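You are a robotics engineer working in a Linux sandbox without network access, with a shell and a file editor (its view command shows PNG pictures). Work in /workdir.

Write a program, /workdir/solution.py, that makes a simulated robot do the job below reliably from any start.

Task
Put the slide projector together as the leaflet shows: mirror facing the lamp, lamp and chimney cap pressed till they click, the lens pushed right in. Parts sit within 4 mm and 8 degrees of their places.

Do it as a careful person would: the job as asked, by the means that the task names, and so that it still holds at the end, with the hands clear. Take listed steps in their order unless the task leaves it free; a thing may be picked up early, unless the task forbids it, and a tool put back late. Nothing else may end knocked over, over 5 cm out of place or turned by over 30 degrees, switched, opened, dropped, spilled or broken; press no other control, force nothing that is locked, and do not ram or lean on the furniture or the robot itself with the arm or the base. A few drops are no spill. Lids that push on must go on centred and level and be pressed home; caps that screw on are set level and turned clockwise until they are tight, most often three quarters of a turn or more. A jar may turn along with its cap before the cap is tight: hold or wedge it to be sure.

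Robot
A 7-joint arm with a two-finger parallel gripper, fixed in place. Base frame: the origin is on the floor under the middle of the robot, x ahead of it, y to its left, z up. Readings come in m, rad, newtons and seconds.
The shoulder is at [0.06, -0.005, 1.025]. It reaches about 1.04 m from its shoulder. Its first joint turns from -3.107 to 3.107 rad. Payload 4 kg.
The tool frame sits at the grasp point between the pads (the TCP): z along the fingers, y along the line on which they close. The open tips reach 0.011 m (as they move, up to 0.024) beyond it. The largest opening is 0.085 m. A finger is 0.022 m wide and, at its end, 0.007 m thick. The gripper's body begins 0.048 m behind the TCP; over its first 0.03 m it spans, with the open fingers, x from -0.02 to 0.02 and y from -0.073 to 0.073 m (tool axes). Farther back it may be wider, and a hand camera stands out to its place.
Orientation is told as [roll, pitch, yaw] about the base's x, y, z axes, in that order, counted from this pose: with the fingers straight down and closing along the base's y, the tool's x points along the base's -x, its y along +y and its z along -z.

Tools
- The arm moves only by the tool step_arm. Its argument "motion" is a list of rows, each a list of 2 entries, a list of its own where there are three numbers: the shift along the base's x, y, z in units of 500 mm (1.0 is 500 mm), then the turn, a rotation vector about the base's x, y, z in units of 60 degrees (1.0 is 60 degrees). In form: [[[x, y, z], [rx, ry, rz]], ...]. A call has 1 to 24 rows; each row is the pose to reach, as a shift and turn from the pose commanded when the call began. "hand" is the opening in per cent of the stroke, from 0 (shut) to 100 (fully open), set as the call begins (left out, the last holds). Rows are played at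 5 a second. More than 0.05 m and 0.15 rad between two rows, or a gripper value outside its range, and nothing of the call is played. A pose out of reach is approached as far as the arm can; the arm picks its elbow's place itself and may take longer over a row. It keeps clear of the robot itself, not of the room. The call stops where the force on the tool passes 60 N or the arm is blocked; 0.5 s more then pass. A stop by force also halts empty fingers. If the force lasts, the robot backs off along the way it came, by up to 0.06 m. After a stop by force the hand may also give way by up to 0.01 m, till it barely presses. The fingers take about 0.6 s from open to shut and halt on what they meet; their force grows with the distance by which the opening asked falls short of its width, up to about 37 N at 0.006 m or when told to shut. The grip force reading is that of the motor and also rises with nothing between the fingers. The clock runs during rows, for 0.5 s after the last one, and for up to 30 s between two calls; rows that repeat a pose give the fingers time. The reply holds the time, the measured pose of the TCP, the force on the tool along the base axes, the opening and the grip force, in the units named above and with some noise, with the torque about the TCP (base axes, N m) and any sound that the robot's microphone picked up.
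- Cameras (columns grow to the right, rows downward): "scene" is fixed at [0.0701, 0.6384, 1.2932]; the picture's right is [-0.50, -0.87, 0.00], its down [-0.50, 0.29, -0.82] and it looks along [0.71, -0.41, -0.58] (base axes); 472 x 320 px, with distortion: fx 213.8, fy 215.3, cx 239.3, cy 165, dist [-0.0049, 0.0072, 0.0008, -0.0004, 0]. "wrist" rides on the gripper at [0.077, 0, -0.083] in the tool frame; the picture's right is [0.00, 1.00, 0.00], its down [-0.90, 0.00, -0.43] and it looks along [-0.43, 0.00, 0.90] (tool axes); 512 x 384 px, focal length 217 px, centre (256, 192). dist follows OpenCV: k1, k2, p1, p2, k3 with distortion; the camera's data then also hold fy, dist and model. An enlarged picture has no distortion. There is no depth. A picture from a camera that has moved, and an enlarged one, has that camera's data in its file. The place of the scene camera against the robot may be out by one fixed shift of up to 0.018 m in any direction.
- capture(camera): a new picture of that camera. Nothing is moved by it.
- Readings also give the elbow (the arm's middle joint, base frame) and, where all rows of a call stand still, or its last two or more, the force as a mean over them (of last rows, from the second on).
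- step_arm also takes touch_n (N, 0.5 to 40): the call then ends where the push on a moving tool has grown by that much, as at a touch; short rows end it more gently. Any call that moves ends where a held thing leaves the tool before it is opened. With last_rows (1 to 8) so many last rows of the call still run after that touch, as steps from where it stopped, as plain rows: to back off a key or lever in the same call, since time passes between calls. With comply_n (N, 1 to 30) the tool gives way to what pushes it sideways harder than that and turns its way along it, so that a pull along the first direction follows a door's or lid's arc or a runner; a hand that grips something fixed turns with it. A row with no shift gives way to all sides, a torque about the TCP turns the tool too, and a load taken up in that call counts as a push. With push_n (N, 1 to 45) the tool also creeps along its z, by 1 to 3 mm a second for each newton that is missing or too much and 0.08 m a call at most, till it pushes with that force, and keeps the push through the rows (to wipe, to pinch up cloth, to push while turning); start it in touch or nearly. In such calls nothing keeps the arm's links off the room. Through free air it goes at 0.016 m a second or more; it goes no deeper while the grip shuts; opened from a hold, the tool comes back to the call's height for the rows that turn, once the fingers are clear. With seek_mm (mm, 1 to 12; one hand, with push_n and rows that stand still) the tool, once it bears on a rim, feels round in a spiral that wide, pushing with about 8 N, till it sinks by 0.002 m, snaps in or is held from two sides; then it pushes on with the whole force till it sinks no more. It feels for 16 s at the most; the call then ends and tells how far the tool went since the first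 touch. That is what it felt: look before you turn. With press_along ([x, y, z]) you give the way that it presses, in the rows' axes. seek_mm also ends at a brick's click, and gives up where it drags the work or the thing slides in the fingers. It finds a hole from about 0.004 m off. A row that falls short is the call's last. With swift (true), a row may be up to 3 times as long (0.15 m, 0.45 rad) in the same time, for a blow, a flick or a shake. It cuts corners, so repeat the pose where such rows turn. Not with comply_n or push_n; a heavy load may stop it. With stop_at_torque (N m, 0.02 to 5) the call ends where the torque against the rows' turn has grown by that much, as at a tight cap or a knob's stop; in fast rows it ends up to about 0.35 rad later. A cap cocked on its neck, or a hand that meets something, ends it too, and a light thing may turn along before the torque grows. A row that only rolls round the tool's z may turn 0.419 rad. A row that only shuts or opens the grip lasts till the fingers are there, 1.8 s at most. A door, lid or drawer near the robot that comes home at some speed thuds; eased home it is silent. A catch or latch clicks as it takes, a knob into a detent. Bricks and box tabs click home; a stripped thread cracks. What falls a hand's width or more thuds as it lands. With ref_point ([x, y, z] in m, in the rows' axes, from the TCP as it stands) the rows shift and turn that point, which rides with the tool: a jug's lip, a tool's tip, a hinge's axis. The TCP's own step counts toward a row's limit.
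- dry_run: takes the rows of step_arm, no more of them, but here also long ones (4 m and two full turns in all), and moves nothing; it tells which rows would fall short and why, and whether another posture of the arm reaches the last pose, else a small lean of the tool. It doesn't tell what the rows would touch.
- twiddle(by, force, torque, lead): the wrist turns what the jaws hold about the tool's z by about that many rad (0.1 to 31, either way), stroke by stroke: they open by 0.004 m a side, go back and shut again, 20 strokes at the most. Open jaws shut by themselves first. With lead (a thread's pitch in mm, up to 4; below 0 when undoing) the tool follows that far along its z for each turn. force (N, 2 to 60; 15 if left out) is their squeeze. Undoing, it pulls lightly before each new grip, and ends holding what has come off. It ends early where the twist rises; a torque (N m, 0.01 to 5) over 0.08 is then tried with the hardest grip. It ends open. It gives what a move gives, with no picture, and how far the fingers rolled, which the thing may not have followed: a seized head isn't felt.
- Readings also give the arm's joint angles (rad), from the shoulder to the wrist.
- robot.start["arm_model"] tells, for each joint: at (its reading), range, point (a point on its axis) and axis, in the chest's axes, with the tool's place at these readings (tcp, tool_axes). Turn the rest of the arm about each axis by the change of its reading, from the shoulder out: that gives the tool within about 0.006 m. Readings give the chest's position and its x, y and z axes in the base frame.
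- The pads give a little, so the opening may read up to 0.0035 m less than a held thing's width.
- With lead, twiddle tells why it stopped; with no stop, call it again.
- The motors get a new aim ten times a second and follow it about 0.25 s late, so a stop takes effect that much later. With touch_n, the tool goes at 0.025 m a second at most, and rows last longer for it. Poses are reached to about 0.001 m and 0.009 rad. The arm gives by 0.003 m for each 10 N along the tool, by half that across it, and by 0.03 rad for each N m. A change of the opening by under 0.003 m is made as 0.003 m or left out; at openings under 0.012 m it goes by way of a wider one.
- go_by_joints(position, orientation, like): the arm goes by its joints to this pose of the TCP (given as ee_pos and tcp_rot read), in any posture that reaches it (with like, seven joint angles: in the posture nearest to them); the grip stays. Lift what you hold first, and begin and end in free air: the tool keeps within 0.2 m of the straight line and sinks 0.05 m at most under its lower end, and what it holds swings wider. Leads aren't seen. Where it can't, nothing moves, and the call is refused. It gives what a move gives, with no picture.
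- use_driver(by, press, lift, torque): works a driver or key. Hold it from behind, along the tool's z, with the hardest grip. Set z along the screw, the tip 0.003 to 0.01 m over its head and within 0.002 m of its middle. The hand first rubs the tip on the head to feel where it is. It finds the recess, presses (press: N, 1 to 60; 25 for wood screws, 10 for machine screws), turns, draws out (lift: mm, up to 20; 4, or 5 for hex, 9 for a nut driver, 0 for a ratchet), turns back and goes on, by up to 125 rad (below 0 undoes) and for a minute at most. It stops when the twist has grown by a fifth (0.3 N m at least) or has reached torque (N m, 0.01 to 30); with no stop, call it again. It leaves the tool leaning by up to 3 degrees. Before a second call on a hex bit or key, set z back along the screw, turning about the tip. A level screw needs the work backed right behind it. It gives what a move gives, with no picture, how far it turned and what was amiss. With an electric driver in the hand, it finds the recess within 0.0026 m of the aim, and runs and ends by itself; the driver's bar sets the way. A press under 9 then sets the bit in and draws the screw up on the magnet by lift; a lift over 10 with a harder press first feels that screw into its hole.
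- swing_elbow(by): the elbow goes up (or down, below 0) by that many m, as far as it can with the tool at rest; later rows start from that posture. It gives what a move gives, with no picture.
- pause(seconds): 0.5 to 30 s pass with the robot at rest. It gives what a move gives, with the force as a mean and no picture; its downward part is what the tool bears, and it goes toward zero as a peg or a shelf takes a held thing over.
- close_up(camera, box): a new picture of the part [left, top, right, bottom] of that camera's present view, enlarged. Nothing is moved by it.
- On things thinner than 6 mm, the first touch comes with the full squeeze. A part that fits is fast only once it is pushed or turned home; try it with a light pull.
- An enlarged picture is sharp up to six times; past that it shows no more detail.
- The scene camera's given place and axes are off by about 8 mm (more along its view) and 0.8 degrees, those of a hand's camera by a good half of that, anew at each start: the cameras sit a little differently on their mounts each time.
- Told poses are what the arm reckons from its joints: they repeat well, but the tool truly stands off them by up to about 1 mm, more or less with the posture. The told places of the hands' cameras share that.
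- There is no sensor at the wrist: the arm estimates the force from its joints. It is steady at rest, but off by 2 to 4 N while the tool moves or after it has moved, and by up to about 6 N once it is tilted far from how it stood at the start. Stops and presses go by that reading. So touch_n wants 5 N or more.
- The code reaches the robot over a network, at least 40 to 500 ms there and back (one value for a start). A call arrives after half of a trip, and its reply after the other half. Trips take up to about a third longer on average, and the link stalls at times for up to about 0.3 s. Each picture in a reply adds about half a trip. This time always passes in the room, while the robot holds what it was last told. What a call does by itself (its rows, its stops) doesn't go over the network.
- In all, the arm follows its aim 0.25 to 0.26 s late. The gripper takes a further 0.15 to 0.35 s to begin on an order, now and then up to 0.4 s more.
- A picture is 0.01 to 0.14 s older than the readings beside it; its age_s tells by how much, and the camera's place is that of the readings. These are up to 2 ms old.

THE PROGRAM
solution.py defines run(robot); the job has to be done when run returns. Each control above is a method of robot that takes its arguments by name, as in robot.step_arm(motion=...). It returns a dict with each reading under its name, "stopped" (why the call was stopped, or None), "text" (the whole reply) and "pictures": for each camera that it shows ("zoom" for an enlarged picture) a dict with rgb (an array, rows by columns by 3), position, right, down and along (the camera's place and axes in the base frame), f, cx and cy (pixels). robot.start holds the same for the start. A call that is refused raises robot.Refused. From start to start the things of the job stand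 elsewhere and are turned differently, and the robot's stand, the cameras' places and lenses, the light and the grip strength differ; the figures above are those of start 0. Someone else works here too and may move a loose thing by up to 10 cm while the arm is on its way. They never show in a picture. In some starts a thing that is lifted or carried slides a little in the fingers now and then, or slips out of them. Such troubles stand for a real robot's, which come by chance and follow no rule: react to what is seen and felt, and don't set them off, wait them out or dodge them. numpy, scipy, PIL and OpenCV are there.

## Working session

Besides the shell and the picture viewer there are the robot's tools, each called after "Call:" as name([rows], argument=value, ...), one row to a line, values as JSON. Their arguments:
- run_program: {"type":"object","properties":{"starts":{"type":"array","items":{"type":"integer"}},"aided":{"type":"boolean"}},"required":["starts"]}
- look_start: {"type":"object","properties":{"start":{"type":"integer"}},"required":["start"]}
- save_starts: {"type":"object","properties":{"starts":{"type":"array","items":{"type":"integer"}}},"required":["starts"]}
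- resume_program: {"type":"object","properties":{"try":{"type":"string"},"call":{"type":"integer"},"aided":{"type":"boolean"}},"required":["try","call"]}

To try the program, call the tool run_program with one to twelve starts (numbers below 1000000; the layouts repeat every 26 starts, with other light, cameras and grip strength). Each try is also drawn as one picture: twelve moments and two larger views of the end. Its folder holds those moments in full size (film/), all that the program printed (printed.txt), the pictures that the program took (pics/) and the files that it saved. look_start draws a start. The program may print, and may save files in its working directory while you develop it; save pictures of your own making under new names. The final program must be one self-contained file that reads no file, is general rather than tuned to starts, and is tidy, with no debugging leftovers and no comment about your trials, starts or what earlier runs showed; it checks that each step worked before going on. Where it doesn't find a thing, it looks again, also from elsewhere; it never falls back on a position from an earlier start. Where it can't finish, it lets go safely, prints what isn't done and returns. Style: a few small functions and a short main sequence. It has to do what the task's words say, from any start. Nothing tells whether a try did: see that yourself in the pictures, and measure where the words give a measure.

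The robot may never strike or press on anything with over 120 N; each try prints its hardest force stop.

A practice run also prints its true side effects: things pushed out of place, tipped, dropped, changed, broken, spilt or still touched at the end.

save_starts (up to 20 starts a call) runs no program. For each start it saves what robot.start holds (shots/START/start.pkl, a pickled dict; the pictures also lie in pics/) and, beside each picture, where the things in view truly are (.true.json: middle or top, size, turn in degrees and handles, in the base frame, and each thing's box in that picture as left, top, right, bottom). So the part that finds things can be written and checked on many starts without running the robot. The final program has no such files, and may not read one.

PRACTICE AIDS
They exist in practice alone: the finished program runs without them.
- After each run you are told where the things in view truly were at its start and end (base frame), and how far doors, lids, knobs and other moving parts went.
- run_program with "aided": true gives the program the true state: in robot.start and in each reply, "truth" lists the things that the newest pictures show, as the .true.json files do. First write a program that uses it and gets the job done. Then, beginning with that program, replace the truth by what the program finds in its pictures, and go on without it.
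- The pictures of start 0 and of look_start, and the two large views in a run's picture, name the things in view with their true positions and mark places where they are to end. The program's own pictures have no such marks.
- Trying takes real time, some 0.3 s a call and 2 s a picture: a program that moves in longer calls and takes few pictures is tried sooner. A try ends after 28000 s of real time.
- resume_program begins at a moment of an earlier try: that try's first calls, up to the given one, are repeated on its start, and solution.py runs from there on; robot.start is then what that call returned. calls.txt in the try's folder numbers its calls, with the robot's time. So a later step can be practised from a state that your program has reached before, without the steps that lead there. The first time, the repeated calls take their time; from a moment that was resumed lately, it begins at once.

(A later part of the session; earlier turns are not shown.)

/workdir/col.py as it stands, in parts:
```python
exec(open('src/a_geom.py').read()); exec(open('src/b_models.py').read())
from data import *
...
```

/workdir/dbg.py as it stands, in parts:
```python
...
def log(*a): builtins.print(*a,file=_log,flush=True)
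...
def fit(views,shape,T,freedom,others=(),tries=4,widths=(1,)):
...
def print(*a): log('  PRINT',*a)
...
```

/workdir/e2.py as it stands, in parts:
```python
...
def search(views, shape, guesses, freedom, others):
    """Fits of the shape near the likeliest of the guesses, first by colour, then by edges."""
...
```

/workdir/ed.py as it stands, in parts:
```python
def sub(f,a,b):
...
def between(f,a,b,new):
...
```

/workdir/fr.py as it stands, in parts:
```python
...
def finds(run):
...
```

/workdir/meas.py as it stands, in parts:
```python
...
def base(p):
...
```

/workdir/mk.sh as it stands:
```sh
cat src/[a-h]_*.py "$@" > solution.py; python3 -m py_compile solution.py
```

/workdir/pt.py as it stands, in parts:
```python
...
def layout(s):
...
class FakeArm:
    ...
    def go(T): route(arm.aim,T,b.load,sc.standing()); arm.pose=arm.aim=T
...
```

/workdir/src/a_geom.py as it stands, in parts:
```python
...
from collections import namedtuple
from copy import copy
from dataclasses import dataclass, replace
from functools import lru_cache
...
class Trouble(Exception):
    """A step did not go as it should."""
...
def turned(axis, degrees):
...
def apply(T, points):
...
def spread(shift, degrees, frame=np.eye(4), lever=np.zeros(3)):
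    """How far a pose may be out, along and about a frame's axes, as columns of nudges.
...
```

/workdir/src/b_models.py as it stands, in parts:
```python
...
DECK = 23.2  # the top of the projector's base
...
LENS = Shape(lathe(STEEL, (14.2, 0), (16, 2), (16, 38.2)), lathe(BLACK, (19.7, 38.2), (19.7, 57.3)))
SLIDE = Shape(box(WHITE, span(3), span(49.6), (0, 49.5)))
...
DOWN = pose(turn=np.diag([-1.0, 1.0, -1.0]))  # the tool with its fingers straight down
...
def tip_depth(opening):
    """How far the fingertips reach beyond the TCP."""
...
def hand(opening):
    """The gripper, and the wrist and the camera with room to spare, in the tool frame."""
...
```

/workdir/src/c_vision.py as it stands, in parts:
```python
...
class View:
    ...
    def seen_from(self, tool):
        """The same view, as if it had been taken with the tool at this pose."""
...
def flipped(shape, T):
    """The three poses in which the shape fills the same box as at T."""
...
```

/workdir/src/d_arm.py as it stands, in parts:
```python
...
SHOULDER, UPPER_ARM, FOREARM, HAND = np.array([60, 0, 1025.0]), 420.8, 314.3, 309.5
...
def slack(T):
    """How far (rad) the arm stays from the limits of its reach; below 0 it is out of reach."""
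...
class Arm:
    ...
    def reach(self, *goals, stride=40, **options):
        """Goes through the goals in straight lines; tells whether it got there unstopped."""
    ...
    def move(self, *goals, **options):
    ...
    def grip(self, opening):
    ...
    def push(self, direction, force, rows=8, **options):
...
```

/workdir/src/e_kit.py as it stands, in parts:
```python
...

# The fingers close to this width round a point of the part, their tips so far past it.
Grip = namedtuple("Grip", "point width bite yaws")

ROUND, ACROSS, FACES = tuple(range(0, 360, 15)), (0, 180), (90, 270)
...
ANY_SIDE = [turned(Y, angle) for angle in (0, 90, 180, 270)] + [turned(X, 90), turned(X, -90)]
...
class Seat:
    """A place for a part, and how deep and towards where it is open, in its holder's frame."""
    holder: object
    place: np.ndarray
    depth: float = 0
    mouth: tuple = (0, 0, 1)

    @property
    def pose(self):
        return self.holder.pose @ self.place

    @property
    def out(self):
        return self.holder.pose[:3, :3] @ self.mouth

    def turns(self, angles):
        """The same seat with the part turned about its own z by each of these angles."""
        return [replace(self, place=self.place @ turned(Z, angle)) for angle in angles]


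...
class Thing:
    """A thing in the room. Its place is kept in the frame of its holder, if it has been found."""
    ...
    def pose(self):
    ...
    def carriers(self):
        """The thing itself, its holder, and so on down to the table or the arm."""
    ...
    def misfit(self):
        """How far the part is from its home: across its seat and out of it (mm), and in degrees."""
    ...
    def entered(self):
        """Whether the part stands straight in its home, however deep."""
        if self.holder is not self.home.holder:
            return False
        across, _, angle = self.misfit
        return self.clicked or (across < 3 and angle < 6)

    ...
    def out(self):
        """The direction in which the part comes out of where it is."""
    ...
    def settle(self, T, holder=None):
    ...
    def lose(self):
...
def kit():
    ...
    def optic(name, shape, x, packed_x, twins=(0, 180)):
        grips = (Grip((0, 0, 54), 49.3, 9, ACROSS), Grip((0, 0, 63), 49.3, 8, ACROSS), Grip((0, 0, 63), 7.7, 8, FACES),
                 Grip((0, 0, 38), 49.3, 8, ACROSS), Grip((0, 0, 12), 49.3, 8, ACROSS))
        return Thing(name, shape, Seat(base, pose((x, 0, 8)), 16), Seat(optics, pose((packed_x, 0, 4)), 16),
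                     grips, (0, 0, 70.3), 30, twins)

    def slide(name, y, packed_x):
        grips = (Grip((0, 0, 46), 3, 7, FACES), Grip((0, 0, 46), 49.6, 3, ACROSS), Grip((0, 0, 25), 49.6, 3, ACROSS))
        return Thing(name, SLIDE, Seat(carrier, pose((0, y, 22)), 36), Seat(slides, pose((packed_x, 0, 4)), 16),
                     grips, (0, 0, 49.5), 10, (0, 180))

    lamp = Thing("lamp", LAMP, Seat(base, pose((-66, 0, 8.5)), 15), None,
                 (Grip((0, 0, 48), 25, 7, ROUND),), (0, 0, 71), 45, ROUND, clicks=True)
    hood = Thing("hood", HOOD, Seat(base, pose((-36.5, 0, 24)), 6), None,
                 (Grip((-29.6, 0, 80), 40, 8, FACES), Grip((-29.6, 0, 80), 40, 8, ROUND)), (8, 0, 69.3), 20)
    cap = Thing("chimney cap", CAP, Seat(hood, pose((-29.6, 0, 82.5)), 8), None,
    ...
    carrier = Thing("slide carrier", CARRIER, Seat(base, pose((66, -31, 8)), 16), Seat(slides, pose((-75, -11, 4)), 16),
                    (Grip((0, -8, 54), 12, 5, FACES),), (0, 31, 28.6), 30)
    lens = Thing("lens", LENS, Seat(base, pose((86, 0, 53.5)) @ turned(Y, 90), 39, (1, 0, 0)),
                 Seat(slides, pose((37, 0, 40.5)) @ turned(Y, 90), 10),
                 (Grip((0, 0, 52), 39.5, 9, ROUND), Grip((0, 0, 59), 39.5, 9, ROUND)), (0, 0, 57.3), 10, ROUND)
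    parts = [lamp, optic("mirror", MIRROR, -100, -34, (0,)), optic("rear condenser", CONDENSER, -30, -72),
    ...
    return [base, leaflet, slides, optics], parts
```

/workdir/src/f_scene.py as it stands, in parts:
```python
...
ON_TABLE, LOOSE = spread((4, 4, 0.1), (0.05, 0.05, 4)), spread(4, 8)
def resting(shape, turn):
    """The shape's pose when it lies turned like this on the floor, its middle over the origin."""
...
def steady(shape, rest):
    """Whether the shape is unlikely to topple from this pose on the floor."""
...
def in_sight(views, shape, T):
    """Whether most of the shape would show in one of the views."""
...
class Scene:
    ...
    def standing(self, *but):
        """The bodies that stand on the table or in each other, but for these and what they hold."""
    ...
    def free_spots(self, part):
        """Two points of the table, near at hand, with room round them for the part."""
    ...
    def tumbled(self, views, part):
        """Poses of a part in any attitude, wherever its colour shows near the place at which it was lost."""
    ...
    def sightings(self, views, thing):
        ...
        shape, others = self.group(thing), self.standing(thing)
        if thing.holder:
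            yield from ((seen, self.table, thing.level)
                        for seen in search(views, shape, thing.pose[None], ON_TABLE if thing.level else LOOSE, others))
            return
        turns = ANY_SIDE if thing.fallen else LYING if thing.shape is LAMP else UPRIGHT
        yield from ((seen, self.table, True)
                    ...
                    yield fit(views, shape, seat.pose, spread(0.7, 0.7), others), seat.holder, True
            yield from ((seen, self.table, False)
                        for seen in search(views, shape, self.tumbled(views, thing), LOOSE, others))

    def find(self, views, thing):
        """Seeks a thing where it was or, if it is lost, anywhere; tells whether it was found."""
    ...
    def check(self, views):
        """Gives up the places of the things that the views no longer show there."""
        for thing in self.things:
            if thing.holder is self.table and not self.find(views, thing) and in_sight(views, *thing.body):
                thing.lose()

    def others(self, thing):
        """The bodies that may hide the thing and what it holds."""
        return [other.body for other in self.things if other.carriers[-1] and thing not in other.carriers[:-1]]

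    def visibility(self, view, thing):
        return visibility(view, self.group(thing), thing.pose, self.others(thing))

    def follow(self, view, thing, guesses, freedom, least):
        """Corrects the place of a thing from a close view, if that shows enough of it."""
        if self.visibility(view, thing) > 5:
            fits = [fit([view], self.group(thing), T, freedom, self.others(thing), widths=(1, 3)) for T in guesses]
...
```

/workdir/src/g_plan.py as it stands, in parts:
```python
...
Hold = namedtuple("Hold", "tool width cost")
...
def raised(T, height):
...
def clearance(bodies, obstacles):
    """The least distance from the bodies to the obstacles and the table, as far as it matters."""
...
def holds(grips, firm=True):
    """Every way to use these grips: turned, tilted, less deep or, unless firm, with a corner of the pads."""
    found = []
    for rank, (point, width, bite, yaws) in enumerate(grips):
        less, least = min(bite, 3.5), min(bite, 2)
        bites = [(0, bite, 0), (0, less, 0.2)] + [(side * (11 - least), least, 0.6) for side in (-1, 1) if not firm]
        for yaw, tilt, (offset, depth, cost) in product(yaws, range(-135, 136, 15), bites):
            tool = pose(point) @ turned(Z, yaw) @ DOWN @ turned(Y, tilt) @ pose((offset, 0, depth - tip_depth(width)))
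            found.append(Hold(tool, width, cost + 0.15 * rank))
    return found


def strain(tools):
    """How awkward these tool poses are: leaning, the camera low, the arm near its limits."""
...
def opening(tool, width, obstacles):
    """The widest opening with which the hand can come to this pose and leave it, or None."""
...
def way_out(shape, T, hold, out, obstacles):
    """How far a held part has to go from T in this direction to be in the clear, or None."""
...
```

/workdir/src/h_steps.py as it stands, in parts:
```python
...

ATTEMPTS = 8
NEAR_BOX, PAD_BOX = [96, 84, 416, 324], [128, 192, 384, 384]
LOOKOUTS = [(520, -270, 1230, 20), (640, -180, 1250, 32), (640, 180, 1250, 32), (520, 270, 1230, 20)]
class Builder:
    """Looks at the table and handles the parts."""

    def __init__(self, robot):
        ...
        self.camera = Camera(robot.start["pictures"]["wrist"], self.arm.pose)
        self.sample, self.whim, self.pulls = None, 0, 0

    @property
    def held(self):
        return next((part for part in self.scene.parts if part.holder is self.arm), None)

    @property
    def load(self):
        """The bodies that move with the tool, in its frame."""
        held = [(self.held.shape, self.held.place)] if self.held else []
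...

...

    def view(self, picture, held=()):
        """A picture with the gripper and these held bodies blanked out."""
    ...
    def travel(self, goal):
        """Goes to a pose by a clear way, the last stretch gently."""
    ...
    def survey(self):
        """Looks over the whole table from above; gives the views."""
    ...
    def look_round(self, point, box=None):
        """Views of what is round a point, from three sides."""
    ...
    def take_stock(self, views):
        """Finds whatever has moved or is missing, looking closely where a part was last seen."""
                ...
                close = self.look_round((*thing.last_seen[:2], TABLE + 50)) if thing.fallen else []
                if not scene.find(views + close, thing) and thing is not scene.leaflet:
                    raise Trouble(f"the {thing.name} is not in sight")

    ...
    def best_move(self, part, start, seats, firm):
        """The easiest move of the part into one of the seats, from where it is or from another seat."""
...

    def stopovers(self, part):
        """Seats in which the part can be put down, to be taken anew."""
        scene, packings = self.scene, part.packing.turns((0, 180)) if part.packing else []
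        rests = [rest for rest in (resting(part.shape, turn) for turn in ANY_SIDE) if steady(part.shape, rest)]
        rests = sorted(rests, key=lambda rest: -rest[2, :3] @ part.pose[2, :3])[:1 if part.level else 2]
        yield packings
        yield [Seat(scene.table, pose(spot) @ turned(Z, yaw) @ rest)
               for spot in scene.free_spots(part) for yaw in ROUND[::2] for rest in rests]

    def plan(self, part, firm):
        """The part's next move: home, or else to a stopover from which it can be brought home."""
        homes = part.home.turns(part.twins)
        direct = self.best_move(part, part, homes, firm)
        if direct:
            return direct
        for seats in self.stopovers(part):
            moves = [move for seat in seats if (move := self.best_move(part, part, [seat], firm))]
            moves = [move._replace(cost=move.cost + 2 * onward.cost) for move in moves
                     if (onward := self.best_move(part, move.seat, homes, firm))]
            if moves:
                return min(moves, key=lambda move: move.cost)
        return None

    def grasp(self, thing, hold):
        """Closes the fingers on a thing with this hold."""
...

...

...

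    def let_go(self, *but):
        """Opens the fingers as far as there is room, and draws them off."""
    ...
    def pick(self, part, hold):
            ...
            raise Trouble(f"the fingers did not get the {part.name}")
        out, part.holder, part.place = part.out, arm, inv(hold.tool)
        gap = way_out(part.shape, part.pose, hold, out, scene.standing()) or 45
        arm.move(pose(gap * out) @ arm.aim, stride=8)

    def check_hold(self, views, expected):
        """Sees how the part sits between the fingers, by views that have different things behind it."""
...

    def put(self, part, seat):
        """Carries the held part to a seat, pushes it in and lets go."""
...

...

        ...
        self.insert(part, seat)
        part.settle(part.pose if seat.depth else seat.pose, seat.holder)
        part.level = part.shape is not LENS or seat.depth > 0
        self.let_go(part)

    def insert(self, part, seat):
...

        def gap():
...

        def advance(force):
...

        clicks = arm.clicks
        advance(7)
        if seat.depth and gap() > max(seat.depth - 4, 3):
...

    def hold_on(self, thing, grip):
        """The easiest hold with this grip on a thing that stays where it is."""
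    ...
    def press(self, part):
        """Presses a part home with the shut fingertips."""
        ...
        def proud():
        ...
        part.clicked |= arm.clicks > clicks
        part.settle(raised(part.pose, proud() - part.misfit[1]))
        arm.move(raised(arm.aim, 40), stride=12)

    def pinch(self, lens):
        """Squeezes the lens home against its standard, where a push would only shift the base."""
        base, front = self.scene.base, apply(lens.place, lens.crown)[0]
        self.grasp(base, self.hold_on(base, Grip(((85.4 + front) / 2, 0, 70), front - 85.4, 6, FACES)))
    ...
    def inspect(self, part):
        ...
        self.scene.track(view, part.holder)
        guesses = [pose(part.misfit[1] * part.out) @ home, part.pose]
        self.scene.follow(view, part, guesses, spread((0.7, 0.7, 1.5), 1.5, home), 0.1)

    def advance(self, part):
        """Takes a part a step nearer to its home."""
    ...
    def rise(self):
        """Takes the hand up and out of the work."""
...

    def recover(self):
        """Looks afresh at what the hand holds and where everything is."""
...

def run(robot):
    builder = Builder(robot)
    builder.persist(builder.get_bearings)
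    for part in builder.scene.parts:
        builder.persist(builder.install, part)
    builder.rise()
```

View /workdir/m1.png

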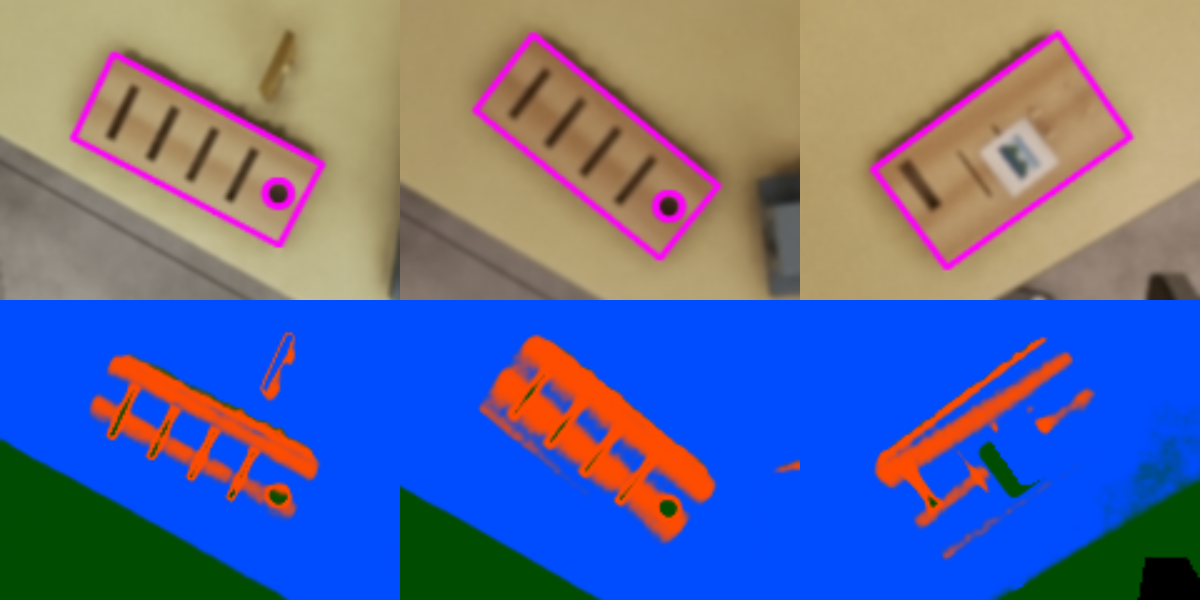

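```bash
cd /workdir && cat ed.py && cat > e5.py <<'E'
from ed import *
K='src/e_kit.py'; H='src/h_steps.py'; F='src/f_scene.py'; G='src/g_plan.py'
sub(K,'''    mouth: tuple = (0, 0, 1)

''','''    mouth: tuple = (0, 0, 1)
    fall: float = 0  # the last stretch, which the part goes by itself

''')
sub(K,'''    def turns(self, angles):
        """The same seat''','''    @property
    def release(self):
        """The seat at the height at which the fingers let go."""
        return replace(self, place=pose(self.fall * Z) @ self.place, depth=self.depth - self.fall, fall=0)

    def turns(self, angles):
        """The same seat''')
sub(K,'''        grips = (Grip((0, 0, 46), 3, 7, FACES), Grip((0, 0, 46), 49.6, 3, ACROSS), Grip((0, 0, 25), 49.6, 3, ACROSS))
        return Thing(name, SLIDE, Seat(carrier, pose((0, y, 22)), 36), Seat(slides, pose((packed_x, 0, 4)), 16),
                     grips, (0, 0, 49.5), 10, (0, 180))''','''        grips = (Grip((0, 0, 42), 3, 15, FACES), Grip((0, 0, 42), 49.6, 8, ACROSS), Grip((0, 0, 25), 49.6, 8, ACROSS))
        return Thing(name, SLIDE, Seat(carrier, pose((0, y, 22)), 36, fall=12),
                     Seat(slides, pose((packed_x, 0, 4)), 16), grips, (0, 0, 49.5), 10, (0, 180))''')
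sub(K,'(Grip((0, 0, 48), 25, 7, ROUND),)','(Grip((0, 0, 48), 25, 10, ROUND),)')
sub(K,'(Grip((0, -8, 54), 12, 5, FACES),)','(Grip((0, -4, 52), 12, 14, FACES), Grip((0, -8, 54), 12, 10, FACES))')
sub(K,'(Grip((0, 0, 52), 39.5, 9, ROUND), Grip((0, 0, 59), 39.5, 9, ROUND))','(Grip((0, 0, 52), 39.5, 16, ROUND), Grip((0, 0, 59), 39.5, 16, ROUND))')
sub(G,'''        less, least = min(bite, 3.5), min(bite, 2)
        bites = [(0, bite, 0), (0, less, 0.2)] + [(side * (11 - least), least, 0.6) for side in (-1, 1) if not firm]
''','''        bites = [(0, share * bite, 0.5 * (1 - share)) for share in (1, 0.7, 0.5, 0.3)]
        bites += [(side * 9, 2, 0.7) for side in (-1, 1) if not firm]
''')
# scene
sub(F,'''        if thing.holder:
            yield from ((seen, self.table, thing.level)
                        for seen in search(views, shape, thing.pose[None], ON_TABLE if thing.level else LOOSE, others))
            return
''','''        if thing.holder:
            freedom = spread(0.7, 0.7) if thing.holder is not self.table else ON_TABLE if thing.level else LOOSE
            yield fit(views, shape, thing.pose, freedom, others), thing.holder, thing.level
            return
''')
sub(F,'''            yield from ((seen, self.table, False)
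                        for seen in search(views, shape, self.tumbled(views, thing), LOOSE, others))
''','''            for seen in search(views, shape, self.tumbled(views, thing), LOOSE, others):
                for T in seen.pose, *flipped(shape, seen.pose):
                    yield fit(views, shape, T, LOOSE / 4, others, 1), self.table, False
''')
sub(F,'''        for thing in self.things:
            if thing.holder is self.table and not self.find(views, thing) and in_sight(views, *thing.body):
                thing.lose()
''','''        for thing in self.things:
            if thing.holder is self.table:
                gone = not self.find(views, thing) and in_sight(views, *thing.body)
            else:
                gone = thing.carriers[-1] is self.table and self.missing(views, thing)
            if gone:
                thing.lose()

    def missing(self, views, part):
        """Whether a part should show plainly in its holder, and does not."""
        views = [view for view in views if self.visibility(view, part) > 15]
        fits = (fit([view], part.shape, part.pose, spread(1, 0.7), self.others(part), 1) for view in views)
        return max((seen.agreement for seen in fits), default=1) < 0.22
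''')
sub(F,'''            freedom = spread(0.7, 0.7) if thing.holder is not self.table else ON_TABLE if thing.level else LOOSE
            yield fit(views, shape, thing.pose, freedom, others), thing.holder, thing.level
''','''            yield fit(views, shape, thing.pose, ON_TABLE if thing.level else LOOSE, others), self.table, thing.level
''')
# steps
sub(H,'''        self.sample, self.whim, self.pulls = None, 0, 0
''','''        self.sample, self.taken_at, self.whim, self.pulls = None, None, 0, 0
''')
sub(H,'''                if not scene.find(views + close, thing) and thing is not scene.leaflet:
                    raise''','''                needed = thing is scene.base or any(thing in part.carriers for part in scene.parts)
                if not scene.find(views + close, thing) and needed:
                    raise''')
between(H,'    def stopovers(','    def grasp(','''    def stopovers(self, part):
        """Seats in which the part can be put down to be taken anew: in its packing, then on the table."""
        scene = self.scene
        yield part.packing.turns((0, 180)) if part.packing and part.packing.holder.holder else []
        rests = [rest for rest in (resting(part.shape, turn) for turn in ANY_SIDE) if steady(part.shape, rest)]
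        rests = sorted(rests, key=lambda rest: -rest[2, :3] @ part.pose[2, :3])[:1 if part.settled else 2]
        yield [Seat(scene.table, pose(spot) @ turned(Z, yaw) @ rest)
               for spot in scene.free_spots(part) for yaw in ROUND[::2] for rest in rests]

    def plan(self, part, firm):
        """The part's next move: home, or to a stopover from which it can get home, or at least to lie flat."""
        homes = part.home.release.turns(part.twins)
        direct = self.best_move(part, part, homes, firm)
        if direct:
            return direct
        for seats in self.stopovers(part):
            moves = [move for seat in seats if (move := self.best_move(part, part, [seat], firm))]
            useful = [move._replace(cost=move.cost + 2 * onward.cost) for move in moves
                      if (onward := self.best_move(part, move.seat, homes, firm))]
            if useful:
                return min(useful, key=lambda move: move.cost)
        return None if firm or part.settled else min(moves, key=lambda move: move.cost, default=None)

''')
sub(K,'''    @property
    def fallen(self):''','''    @property
    def settled(self):
        """Whether it lies as steadily as it can."""
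        return self.level and steady(self.shape, self.pose)

    @property
    def fallen(self):''')
sub(H,'''        out, part.holder, part.place = part.out, arm, inv(hold.tool)
''','''        out, part.holder, part.place, self.taken_at = part.out, arm, inv(hold.tool), arm.aim
''')
between(H,'    def check_hold(','    def put(','''    def put_back(self):
        """Lowers whatever the fingers hold to where they took it, and lets go."""
        arm, part = self.arm, self.held
        self.travel(raised(self.taken_at, 70))
        arm.reach(self.taken_at, touch_n=6)
        part.lose()
        self.let_go()

    def check_hold(self, views, expected):
        """Sees how far the part has slipped in the fingers, by views that have different things behind it."""
        down = -self.taken_at[2, :3]
        freedom = spread((0.7, 0.3, 2.5), (0.5, 0.7, 0.5), pose(turn=np.arctan2(down[0], down[2]) * Y), expected[:3, 3])
        seen = fit([view.seen_from(np.eye(4)) for view in views], self.held.shape, expected, freedom, widths=(1, 3))
        if views[1:] and seen.agreement < 0.24:
            self.put_back()
            raise Trouble("the part has turned in the fingers")
        self.held.place = seen.pose

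''')
sub(H,'''        part.settle(part.pose if seat.depth else seat.pose, seat.holder)
        part.level = part.shape is not LENS or seat.depth > 0
''','''        part.settle(part.pose if seat.depth else seat.pose, seat.holder)
        part.level = part.shape is not LENS or seat.depth > 0
''')
between(H,'        clicks = arm.clicks\n        advance(7)','    def hold_on(','''        def home():
            return arm.clicks > clicks or gap() < (-9 if part.clicks else 0.3)

        clicks, halfway = arm.clicks, max(seat.depth / 2, 3)
        advance(7)
        if not seat.depth:
            return
        if gap() > halfway:
            arm.push(-out, 10, rows=2, seek_mm=4)
        if gap() < halfway and out[2] < 0.5:
            advance(part.force)
        elif gap() < halfway:
            arm.press(-out, min(part.force, 30), home)
        part.clicked = part.clicks and arm.clicks > clicks
        if not (part.clicked or -9 < gap() < halfway):
            arm.move(pose((seat.depth + 15 - gap()) * out) @ arm.aim, stride=8)
            raise Trouble(f"the {part.name} does not go in")

''')
sub(H,'''        guesses = [pose(part.misfit[1] * part.out) @ home, part.pose]
''','''        guesses = [home, pose(part.misfit[1] * part.out) @ home, part.pose]
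''')
sub(H,'''        part.settle(raised(part.pose, proud() - part.misfit[1]))
        arm.move(raised(arm.aim, 40), stride=12)
''','''        part.settle(raised(part.pose, proud() - part.misfit[1]))
        arm.move(raised(arm.aim, 40), stride=12)
        if not part.entered:
            part.lose()
            raise Trouble(f"the {part.name} is not under the fingers")
''')
sub(K,'''        across, _, angle = self.misfit
        return self.clicked or (across < 3 and angle < 6)''','''        across, out, angle = self.misfit
        return self.clicked or (across < 3 and out > -8 and angle < 6)''')
between(H,'    def recover(','\n\ndef run(','''    def recover(self, attempt):
        """Looks afresh at what the hand holds and where everything is; now and then it tries a new grip."""
        if self.held:
            self.arm.grip(0)
            if self.arm.width < 1.5:
                self.held.lose()
            elif attempt % 3 == 0:
                self.put_back()
        self.rise()
        if self.scene.top is not None:
            self.take_stock(self.survey())

    def persist(self, step, *args):
        """Does a step, and after a trouble looks round and tries it again in another way."""
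        for attempt in range(ATTEMPTS):
            self.whim = min(0.3 * max(attempt - 1, 0), 1)
            try:
                if attempt:
                    self.recover(attempt)
                return step(*args)
            except (Trouble, self.robot.Refused) as trouble:
                print(f"Trouble: {trouble}")
        raise Trouble("it failed too often")

    def look_over(self):
        """Checks from three sides that what has been put in is still there."""
        self.take_stock(self.look_round(apply(self.scene.base.pose, DECK * Z)))

    def to_do(self):
        return [part for part in self.scene.parts if not part.seated]

    def stand_clear(self):
        """Empties the hand, if need be, and takes it away from the work."""
        for step in [self.put_back] * bool(self.held) + [self.rise]:
            with suppress(Trouble, self.robot.Refused):
                step()
''')
s=open(H).read(); s=s[:s.index('def run(robot)')]+'''def run(robot):
    builder = Builder(robot)
    with suppress(Trouble):
        builder.persist(builder.get_bearings)
        for _ in range(ROUNDS):
            for part in builder.to_do():
                builder.persist(builder.install, part)
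            builder.persist(builder.look_over)
            if not builder.to_do():
                break
    builder.stand_clear()
    left = ", ".join(part.name for part in builder.to_do())
    print(f"Not in place: {left}." if left else "The projector is put together.")
'''; open(H,'w').write(s)
sub(H,'ATTEMPTS = 8\n','ATTEMPTS, ROUNDS = 8, 3\n')
sub('src/a_geom.py','from copy import copy\n','from contextlib import suppress\nfrom copy import copy\n')
E
python3 e5.py && sh mk.sh dbg.py && (python3 pt.py 0 1 2 3 4 5 6 7 8 9 10 11 12 > o1.txt 2>&1 &) ; python3 pt.py 13 14 15 16 17 18 19 20 21 22 23 24 25 > o2.txt 2>&1; sleep 5; cat o1.txt o2.txt
```

```text
def sub(f,a,b):
    f=f if '.' in f else __import__('glob').glob(f'src/{f}_*.py')[0]
    s=open(f).read(); assert s.count(a)==1,(f,s.count(a),a); open(f,'w').write(s.replace(a,b))
def between(f,a,b,new):
    f=f if '.' in f else __import__('glob').glob(f'src/{f}_*.py')[0]
    s=open(f).read(); i=s.index(a); j=s.index(b,i+1) if b else len(s); open(f,'w').write(s[:i]+new+s[j:])
 0 45/45c25 0/0      15/15c30 0/0      0/0      30/30c15 15/15    0/0c40   0/0t     0/0t     15/15c40 P 5
 1 45/45c25 0/0      0/0      0/0      0/0      45/45c40>0/0 15/15    0/0c40   15/15c15t 15/15t   21/21c40 noP 7
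 2 21/75c35 0/0      0/0      0/0      0/0      30/30c15 30/30c15 0/0c40   15/15t   15/15t   21/21c40 P 5
 3 15/75c15 0/0      0/0      0/0      0/0      15/15    0/0      0/0c40   0/0t     0/0t     0/0c15   P 4
 4 21/75c35 0/0      0/0      0/0      0/0      0/0      0/0      0/0c40   0/0t     0/0t     0/0c15   P 4
 5 15/75c25 0/0      0/0      0/0      0/0      15/15    0/0      0/0c40   0/0t     0/0t     15/15c40 P 5
 6 30/60c15 0/0      0/0      0/0      0/0      45/45c40 0/0      0/0c40   0/0t     0/0t     0/0c15   P 5
 7 15/15c25>45/45c25 0/0      0/0      0/0      0/0      0/0      0/0      0/0c40   0/0t     0/0t     0/0c15   P 7
 8 45/45c25 15/15    0/0      0/0      0/0      45/45c40 15/15    0/0c40   0/0t     0/0t     15/15c40 P 5
 9 45/45c25 15/15    15/15    0/0      0/0      45/45c40 15/15    0/0c40   0/0t     0/0t     0/0c15   P 4
10 15/15c25>60/30c35 15/15    15/15    0/0      0/0      30/30c30 0/0      0/0c40   0/0t     0/0t     0/0c15   P 11
11 15/75c25 15/15    0/0      0/0      0/0      30/30c30 15/15    0/0c40   0/0t     0/0t     0/0c15   P 5
12 30/60c15 0/0      0/0      0/0      0/0      15/15c15 0/0      0/0c40   0/0t     0/0t     0/0c15   P 4
13 21/75c35 0/0      0/0      0/0      0/0      30/30c30 15/15    0/0c40   0/0t     0/0t     0/0c15   P 5
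14 21/75c35 0/0      0/0      0/0      0/0      30/30c30 15/15    0/0c40   0/0t     0/0t     0/0c15   P 4
15 30/60c15 0/0      0/0      0/0      0/0      0/0      15/15    0/0c40   0/0t     0/0t     0/0c15   P 4
16 45/45c25 0/0      0/0      0/0      0/0      30/30c30 15/15    15/15c40 15/15t   15/15t   21/21c40 P 5
17 15/75c15 0/0      0/0      0/0      0/0      30/30c30 0/0      0/0c40   0/0t     0/0t     15/15c40 P 4
18 0/0>30/60c15 15/15    15/15    15/15    15/15    45/45c50>!no room0/0 15/15    0/0c40   0/0c15t  0/0t     0/0c15   P 12
19 30/60c15 0/0      0/0      0/0      0/0      NONE     15/15    0/0c40   0/0t     0/0t     0/0c15   P 39
20 0/0>45/45c25 0/0      0/0      0/0      0/0      15/15c15 0/0      0/0c40   0/0c15t  0/0t     0/0c15   P 9
21 15/15c15>60/30c35 0/0      0/0      0/0      0/0      15/15    15/15    0/0c40   0/0t     0/0t     0/0c15   P 8
22 0/0>30/60c15 0/0      15/15c30 0/0      0/0      30/30c30>0/0 15/15    15/15c85 15/15c15t 30/30t   D15/15c40 noP 84
23 15/75c15 30/30    15/15    15/15    15/15    30/30c30 30/30c15 0/0c70   15/15c15t 15/15t   15/15c15 P 4
24 21/75c35 0/0      0/0      0/0      0/0      30/30c30 30/30c15 0/0c40   0/0t     0/0t     0/0c15   P 5
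25 45/45c25 0/0      0/0      0/0      0/0      15/15c15 15/15    0/0c40   0/0t     0/0t     0/0c15   P 4
```

```bash
cd /workdir && cat > z3.py <<'E'
from pt import *
def setup(s,upto):
    b=Builder.__new__(Builder); b.scene=sc=layout(s); b.arm=FakeArm(); b.whim=0
    for p in sc.parts:
        if p.name==upto: return b,sc,p
        p.holder,p.place=p.home.holder,p.home.place
for s in (19,18):
    b,sc,p=setup(s,'hood'); print(s,p.pose[:3,3],apply(p.pose,(-29.6,0,80)),norm((apply(p.pose,(-29.6,0,80))-SHOULDER)[:2]),sc.leaflet.pose[:3,3])
    H=holds(p.grips,False); T=np.array([p.pose@h.tool for h in H]); c=strain(T); print(np.isfinite(c).sum(),slack(T).max())
    ok=[(h,t) for h,t,k in zip(H,T,c) if np.isfinite(k) and opening(t,h.width,sc.standing())]; print(len(ok),[(round(h.cost,2),round(np.degrees(np.arccos(-t[2,2]))),round(float(slack(t)),2),way_out(p.shape,p.pose,h,Z,sc.standing(p))) for h,t in ok][:12])
b,sc,p=setup(3,'slide carrier'); obs=sc.standing(p)
for y in (-8,-4,0,6):
  for tips in (48,46,43,40,36):
    o=''
    for tilt in (-30,-15,0,15,30):
        tool=pose((0,y,tips+6))@turned(Z,90)@DOWN@turned(Y,tilt)@pose((0,0,6-tip_depth(12)))
        cl=[clearance([(hand(16),p.home.pose@tool)],[o_]) for o_ in (sc.base.body,sc.parts[5].body)]
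        o+=f'  {cl[0]:5.1f}/{cl[1]:5.1f}'
    if y in(-8,0): print(y,tips,o)
E
python3 z3.py
```

```text
19 [883. 309. 740.] [912.31 304.88 820.  ] 905.2003861227396 [906.  64. 740.]
123 0.5332930108125795
26 [(0.4, 45, 0.25, None), (0.5, 45, 0.25, None), (0.85, 45, 0.2, None), (0.5, 60, 0.28, None), (0.85, 60, 0.28, None), (0.4, 45, 0.15, None), (0.5, 45, 0.14, None), (0.85, 45, 0.18, None), (0.4, 60, 0.06, None), (0.5, 60, 0.07, None), (0.85, 75, 0.39, None), (0.3, 60, 0.28, None)]
18 [953. 366. 740.] [925.56 377.09 820.  ] 944.130131496117 [879.  86. 740.]
58 0.3721778788584916
10 [(0.85, 75, 0.33, 24), (0.3, 60, 0.16, 24), (0.4, 60, 0.17, 24), (0.5, 60, 0.18, 24), (0.85, 60, 0.15, 24), (0.5, 60, 0.18, 24), (0.85, 60, 0.15, 24), (0.85, 75, 0.33, 24), (0.5, 45, 0.21, 24), (0.85, 45, 0.14, 24)]
-8 48     4.0/  2.3    3.0/  1.6    2.4/  0.7   -1.6/ -3.6   -1.9/ -4.7
-8 46     3.8/  2.3    3.0/ -0.3    2.4/ -1.3   -1.6/ -4.6   -2.9/ -6.2
-8 43     4.2/  1.5    3.0/ -3.2    2.4/ -4.3   -1.6/ -4.6   -4.6/ -8.8
-8 40     4.1/  1.1    2.8/ -4.6    2.4/ -4.7   -2.1/ -5.1   -7.6/-11.8
-8 36     3.5/  1.1    3.0/ -4.6   -0.3/ -4.7   -5.3/ -8.9   -8.6/-15.8
0 48    -1.6/  0.5   -1.6/ -0.5   -1.6/  0.7   -1.6/ -3.6   -1.9/ -4.6
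0 46    -1.6/ -1.2   -1.6/ -2.4   -1.6/ -1.3   -1.6/ -4.6   -2.9/ -6.2
0 43    -1.6/ -3.0   -1.6/ -4.3   -1.6/ -4.3   -1.6/ -4.6   -4.6/ -8.8
0 40    -1.6/ -3.8   -1.6/ -4.6   -1.6/ -4.6   -2.1/ -5.1   -7.6/-11.8
0 36    -1.6/ -3.8   -1.6/ -5.1   -1.6/ -4.6   -5.3/ -8.9   -8.6/-15.8
```

```bash
cd /workdir && cat > e6.py <<'E'
from ed import *
sub('e','''# The fingers close to this width round a point of the part, their tips so far past it.
Grip = namedtuple("Grip", "point width bite yaws")''','''# The fingers close to this width round a point of the part, their tips so far past it. The cost tells against it.
Grip = namedtuple("Grip", "point width bite yaws cost", defaults=[0])''')
sub('e','''        grips = (Grip((0, 0, 54), 49.3, 9, ACROSS), Grip((0, 0, 63), 49.3, 8, ACROSS), Grip((0, 0, 63), 7.7, 8, FACES),
                 Grip((0, 0, 38), 49.3, 8, ACROSS), Grip((0, 0, 12), 49.3, 8, ACROSS))
''','''        grips = (Grip((0, 0, 54), 49.3, 9, ACROSS), Grip((0, 0, 63), 7.7, 12, FACES, 0.5),
                 *[Grip((0, 0, z), 49.3, 8, ACROSS, cost) for z, cost in ((63, 0.4), (38, 0.5), (12, 0.7))])
''')
sub('e','''        grips = (Grip((0, 0, 42), 3, 15, FACES), Grip((0, 0, 42), 49.6, 8, ACROSS), Grip((0, 0, 25), 49.6, 8, ACROSS))
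''','''        grips = (Grip((0, 0, 42), 3, 15, FACES), *[Grip((0, 0, z), 49.6, 8, ACROSS, 1) for z in (42, 25)])
''')
sub('e','Grip((-29.6, 0, 80), 40, 8, ROUND))','Grip((-29.6, 0, 80), 40, 8, ROUND, 0.15))')
sub('e','(Grip((0, -4, 52), 12, 14, FACES), Grip((0, -8, 54), 12, 10, FACES))','(Grip((0, -10, 48), 12, 10, FACES), Grip((0, -8, 54), 12, 5, FACES, 0.9))')
sub('e','Grip((0, 0, 59), 39.5, 16, ROUND))','Grip((0, 0, 59), 39.5, 16, ROUND, 0.15))')
sub('g','''    for rank, (point, width, bite, yaws) in enumerate(grips):
        bites = [(0, share * bite, 0.5 * (1 - share)) for share in (1, 0.7, 0.5, 0.3)]
        bites += [(side * 9, 2, 0.7) for side in (-1, 1) if not firm]
        for yaw, tilt, (offset, depth, cost) in product''','''    for point, width, bite, yaws, cost in grips:
        bites = [(0, share * bite) for share in (1, 0.7, 0.5, 0.3)] + [(side * 9, 2) for side in (-1, 1) if not firm]
        for yaw, tilt, (offset, depth) in product''')
sub('g','cost + 0.15 * rank))','cost + 0.05 * (bite - depth + abs(offset))))')
E
python3 e6.py && sh mk.sh dbg.py && (python3 pt.py 0 1 2 3 4 5 6 7 8 9 10 11 12 > o1.txt 2>&1 &) ; python3 pt.py 13 14 15 16 17 20 21 23 24 25 > o2.txt 2>&1; sleep 25; cat o1.txt o2.txt
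```

```text
 0 45/45c25 0/0      15/15    0/0      0/0      30/30c12 15/15    0/0c90   0/0t     0/0t     15/15c55 P 5
 1 45/45c25 0/0      0/0      0/0      0/0      45/45c35>0/0 15/15    0/0c90   0/0t     15/15t   21/21c55 noP 7
 2 21/75c35 0/0      0/0      0/0      0/0      30/30c12 30/30c12 0/0c90   15/15t   15/15t   21/21c55 P 5
 3 15/75c15 0/0      0/0      0/0      0/0      15/15    0/0      0/0c90   0/0t     0/0t     0/0c24   P 4
 4 21/75c35 0/0      0/0      0/0      0/0      0/0      0/0      0/0c90   0/0t     0/0t     0/0c24   P 4
 5 15/75c25 0/0      0/0      0/0      0/0      15/15    0/0      0/0c90   0/0t     0/0t     15/15c55 P 5
 6 30/60c15 0/0      0/0      0/0      0/0      45/45c35 0/0      0/0c90   0/0t     0/0t     0/0c24   P 5
 7 15/15c25>45/45c25 0/0      0/0      0/0      0/0      0/0      0/0      0/0c90   0/0t     0/0t     0/0c24   P 7
 8 45/45c25 15/15    0/0      0/0      0/0      45/45c35 15/15    0/0c90   0/0t     0/0t     15/15c55 P 4
 9 45/45c25 15/15    15/15    0/0      0/0      45/45c35 15/15    0/0c90   0/0t     0/0t     0/0c24   P 4
10 15/15c25>60/30c35 15/15    15/15    0/0      0/0      30/30c27 0/0      0/0c90   0/0t     0/0t     0/0c24   P 12
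11 15/75c25 15/15    0/0      0/0      0/0      30/30c27 15/15    0/0c90   0/0t     0/0t     0/0c24   P 5
12 30/60c15 0/0      0/0      0/0      0/0      15/15c15 0/0      0/0c90   0/0t     0/0t     0/0c24   P 4
13 21/75c35 0/0      0/0      0/0      0/0      30/30c27 15/15    0/0c90   0/0t     0/0t     0/0c24   P 5
14 21/75c35 0/0      0/0      0/0      0/0      30/30c27 15/15    0/0c90   0/0t     0/0t     0/0c24   P 4
15 30/60c15 0/0      0/0      0/0      0/0      0/0      15/15    0/0c90   0/0t     0/0t     0/0c24   P 4
16 45/45c25 0/0      0/0      0/0      0/0      30/30c27 15/15    15/15c90 15/15t   15/15t   21/21c55 P 5
17 15/75c15 0/0      0/0      0/0      0/0      30/30c27 0/0      0/0c90   0/0t     0/0t     15/15c55 P 4
20 0/0>45/45c25 0/0      0/0      0/0      0/0      15/15c15 0/0      0/0c90   0/0t     0/0t     0/0c24   P 9
21 15/15c15>60/30c35 0/0      0/0      0/0      0/0      15/15    15/15    0/0c90   0/0t     0/0t     0/0c24   P 8
23 15/75c15 30/30    15/15    15/15    15/15    30/30c27 30/30c12 0/0c150  15/15t   15/15t   15/15c24 P 5
24 21/75c35 0/0      0/0      0/0      0/0      30/30c27 30/30c12 0/0c90   0/0t     0/0t     0/0c24   P 5
25 45/45c25 0/0      0/0      0/0      0/0      15/15c15 15/15    0/0c90   0/0t     0/0t     0/0c24   P 4
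```

```bash
cd /workdir && cat > z3.py <<'E'
from pt import *
def setup(s,upto):
    b=Builder.__new__(Builder); b.scene=sc=layout(s); b.arm=FakeArm(); b.whim=0
    for p in sc.parts:
        if p.name==upto: return b,sc,p
        p.holder,p.place=p.home.holder,p.home.place
b,sc,p=setup(3,'slide carrier'); obs=sc.standing(p)
for y in (-8,-10,-12,-15):
  for tips in (46,43,40,36):
    o=''
    for tilt in (-45,-30,-15,0):
        tool=pose((0,y,tips+10))@turned(Z,90)@DOWN@turned(Y,tilt)@pose((0,0,10-tip_depth(12))); T=p.home.pose@tool
        cl=min(clearance([(hand(16),raised(T,g))],obs) for g in (0,20,45))
        o+=f'  {cl:5.1f}/{way_out(p.shape,p.home.pose,Hold(tool,12,0),Z,obs)}'
    print(y,tips,o)
E
python3 z3.py
```

```text
-8 46     2.3/24    1.8/24   -0.5/24   -1.3/24
-8 43     2.4/24    1.9/24   -3.4/24   -4.3/24
-8 40     2.3/24    1.1/24   -4.6/24   -4.7/24
-8 36     2.3/24    1.1/24   -4.6/24   -4.7/None
-10 46     2.4/24    2.3/24    0.0/24   -1.3/24
-10 43     2.4/24    1.8/24   -2.9/24   -4.3/24
-10 40     2.4/24    1.1/24   -3.9/24   -4.7/24
-10 36     2.3/24    1.1/24   -3.9/24   -4.7/None
-12 46     2.3/24    2.4/24    0.6/24   -1.3/24
-12 43     2.3/24    2.0/24   -2.1/24   -4.3/24
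-12 40     2.3/24    1.4/24   -1.9/24   -4.6/24
-12 36     2.3/24    1.4/24   -1.9/24   -4.6/None
-15 46     2.4/24    2.4/24    1.1/24   -1.3/24
-15 43     2.4/24    2.4/24    0.8/24   -4.3/24
-15 40     2.4/24    2.4/24    1.1/24   -4.6/24
-15 36     2.4/24    2.4/24    0.4/24   -4.6/None
```

```bash
cd /workdir && python3 - <<'E'
from ed import *
sub('e','Grip((0, -10, 48), 12, 10, FACES)','Grip((0, -8, 47), 12, 3, FACES)')
E
sh mk.sh dbg.py && (python3 pt.py 0 1 2 3 4 5 6 7 8 9 10 11 12 > o1.txt 2>&1 &) ; python3 pt.py 13 14 15 16 17 20 21 23 24 25 > o2.txt 2>&1; sleep 25; cat o1.txt o2.txt | awk '{printf "%s:%s  ", $1, $9}'; cat > t6.py <<'E'
from fr import *
# replays the recorded searches for lost parts
for run in sys.argv[1:]:
    seen=set(); o=''
    for n,c,h,mk in finds(run):
        if h is not None or c<30 or n=='leaflet' or n in seen: continue
        sc,views,th,tr=mk(); seen.add(n)
        if not th.home: continue
        t0=time.time(); _m=lib.merit; log=[]
        def mm(v,sh,s): r=_m(v,sh,s); log.append(r); return r
        lib.merit=mm; r=sc.find(views,th); lib.merit=_m
        o+=f' {n[:3]}{n.split()[-1][:3]}#{c}:{log[-1]:.2f}'
        if r and tr:
            m=apply(th.pose,th.shape.middle); t=min(tr,key=lambda t:norm(np.array(t['centre'])*1e3-m)); e=norm(np.array(t['centre'])*1e3-m); tl=np.degrees(np.arccos(min(1,th.pose[2,2])))
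            if e>2.5 or (abs(tl-t['tilt'])>4 and n!='lens'): o+=f"(e{e:.0f} t{tl:.0f}/{t['tilt']} {getattr(th.holder,'name',th.level)})"
        elif not r: o+='(NONE)'
    print(run,o,flush=True)
E
echo; (timeout 450 python3 t6.py 027_start1 027_start15 > o1.txt 2>&1 &) ; timeout 450 python3 t6.py 027_start6 027_start16; sleep 5; cat o1.txt
```

```text
0:0/0c90  1:0/0c90  2:0/0c90  3:0/0c90  4:0/0c90  5:0/0c90  6:0/0c90  7:0/0c90  8:0/0c90  9:0/0c90  10:0/0c90  11:0/0c90  12:0/0c90  13:0/0c90  14:0/0c90  15:0/0c90  16:15/15c90  17:0/0c90  20:0/0c90  21:0/0c90  23:0/0c150  24:0/0c90  25:0/0c90  
027_start6  lamlam#47:0.33 mirmir#98:0.48 reacon#168:0.21(e15 t90/114 True) frocon#265:0.16(e17 t1/0 optics block) heafil#321:0.25(e20 t180/0 True) hoohoo#372:0.34 chicap#419:0.35 slicar#475:0.28(e8 t20/28 False) firsli#576:0.37 secsli#631:0.53(e1 t92/39 False) lenlen#710:0.21(e255 t90/139 True)
027_start16  lamlam#46:0.32 mirmir#126:0.45 frocon#197:0.37 heafil#259:0.43 hoohoo#326:0.33 chicap#376:0.36 slicar#431:0.14(NONE) lenlen#519:0.15(NONE)
027_start1  lamlam#64:0.36 mirmir#119:0.46 frocon#185:0.47 heafil#251:0.53 hoohoo#298:0.42 chicap#379:0.42 slicar#431:0.39 lenlen#509:0.34(e4 t103/22 False)
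027_start15  lamlam#47:0.38 reacon#134:0.45 frocon#183:0.24(e55 t161/27 False) heafil#234:0.54 hoohoo#284:0.44 lenlen#488:0.30(e896 t180/114 True)
```

```bash
cd /workdir && cat > z3.py <<'E'
from pt import *
def setup(s,upto):
    b=Builder.__new__(Builder); b.scene=sc=layout(s); b.arm=FakeArm(); b.whim=0
    for p in sc.parts:
        if p.name==upto: return b,sc,p
        p.holder,p.place=p.home.holder,p.home.place
b,sc,p=setup(3,'slide carrier'); obs=sc.standing(p)
for h in holds(p.grips[:1]):
    if h.cost==0 and 0.8<-h.tool[2,2]<0.9:
        print(h.tool[:3,2],[ (round(float(strain(T@h.tool)),2),opening(T@h.tool,12,obs),opening(T@h.tool,12,obs+[(p.shape,T)]),round(clearance([(hand(16),T@h.tool)],[(p.shape,T)]),1)) for T in (p.pose,p.home.pose)])
E
python3 z3.py
```

```text
[ 0.    0.5  -0.87] [(inf, 26, 26, np.float64(2.0)), (0.77, 16, 16, np.float64(2.0))]
[-0.   -0.5  -0.87] [(inf, 26, 26, np.float64(2.0)), (0.27, None, None, np.float64(2.0))]
[-0.   -0.5  -0.87] [(inf, 26, 26, np.float64(2.0)), (0.77, None, None, np.float64(2.0))]
[ 0.    0.5  -0.87] [(inf, 26, 26, np.float64(2.0)), (0.27, 16, 16, np.float64(2.0))]
```

```bash
cd /workdir && python3 - <<'E'
from ed import *
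sub('e','Grip((0, -8, 47), 12, 3, FACES)','Grip((0, -31, 32), 12, 12, FACES)')
sub('h','''            arm.press(-out, min(part.force, 30), home)
''','''            lever = norm(np.cross(apply(part.pose, part.crown) - arm.pose[:3, 3], out))
            arm.press(-out, 10 if lever > 45 else min(part.force, 30), home)
''')
E
sh mk.sh dbg.py && (python3 pt.py 0 1 2 3 4 5 6 7 8 9 10 11 12 > o1.txt 2>&1 &) ; python3 pt.py 13 14 15 16 17 20 21 23 24 25 > o2.txt 2>&1; sleep 25; cat o1.txt o2.txt | awk '{printf "%s:%s  ", $1, $9}'
```

```text
0:0/0  1:0/0  2:0/0  3:0/0  4:0/0  5:0/0  6:0/0  7:0/0  8:0/0  9:0/0  10:0/0  11:0/0  12:0/0  13:0/0  14:0/0  15:0/0  16:0/0  17:0/0  20:0/0  21:0/0  23:0/0  24:0/0  25:0/0  
```

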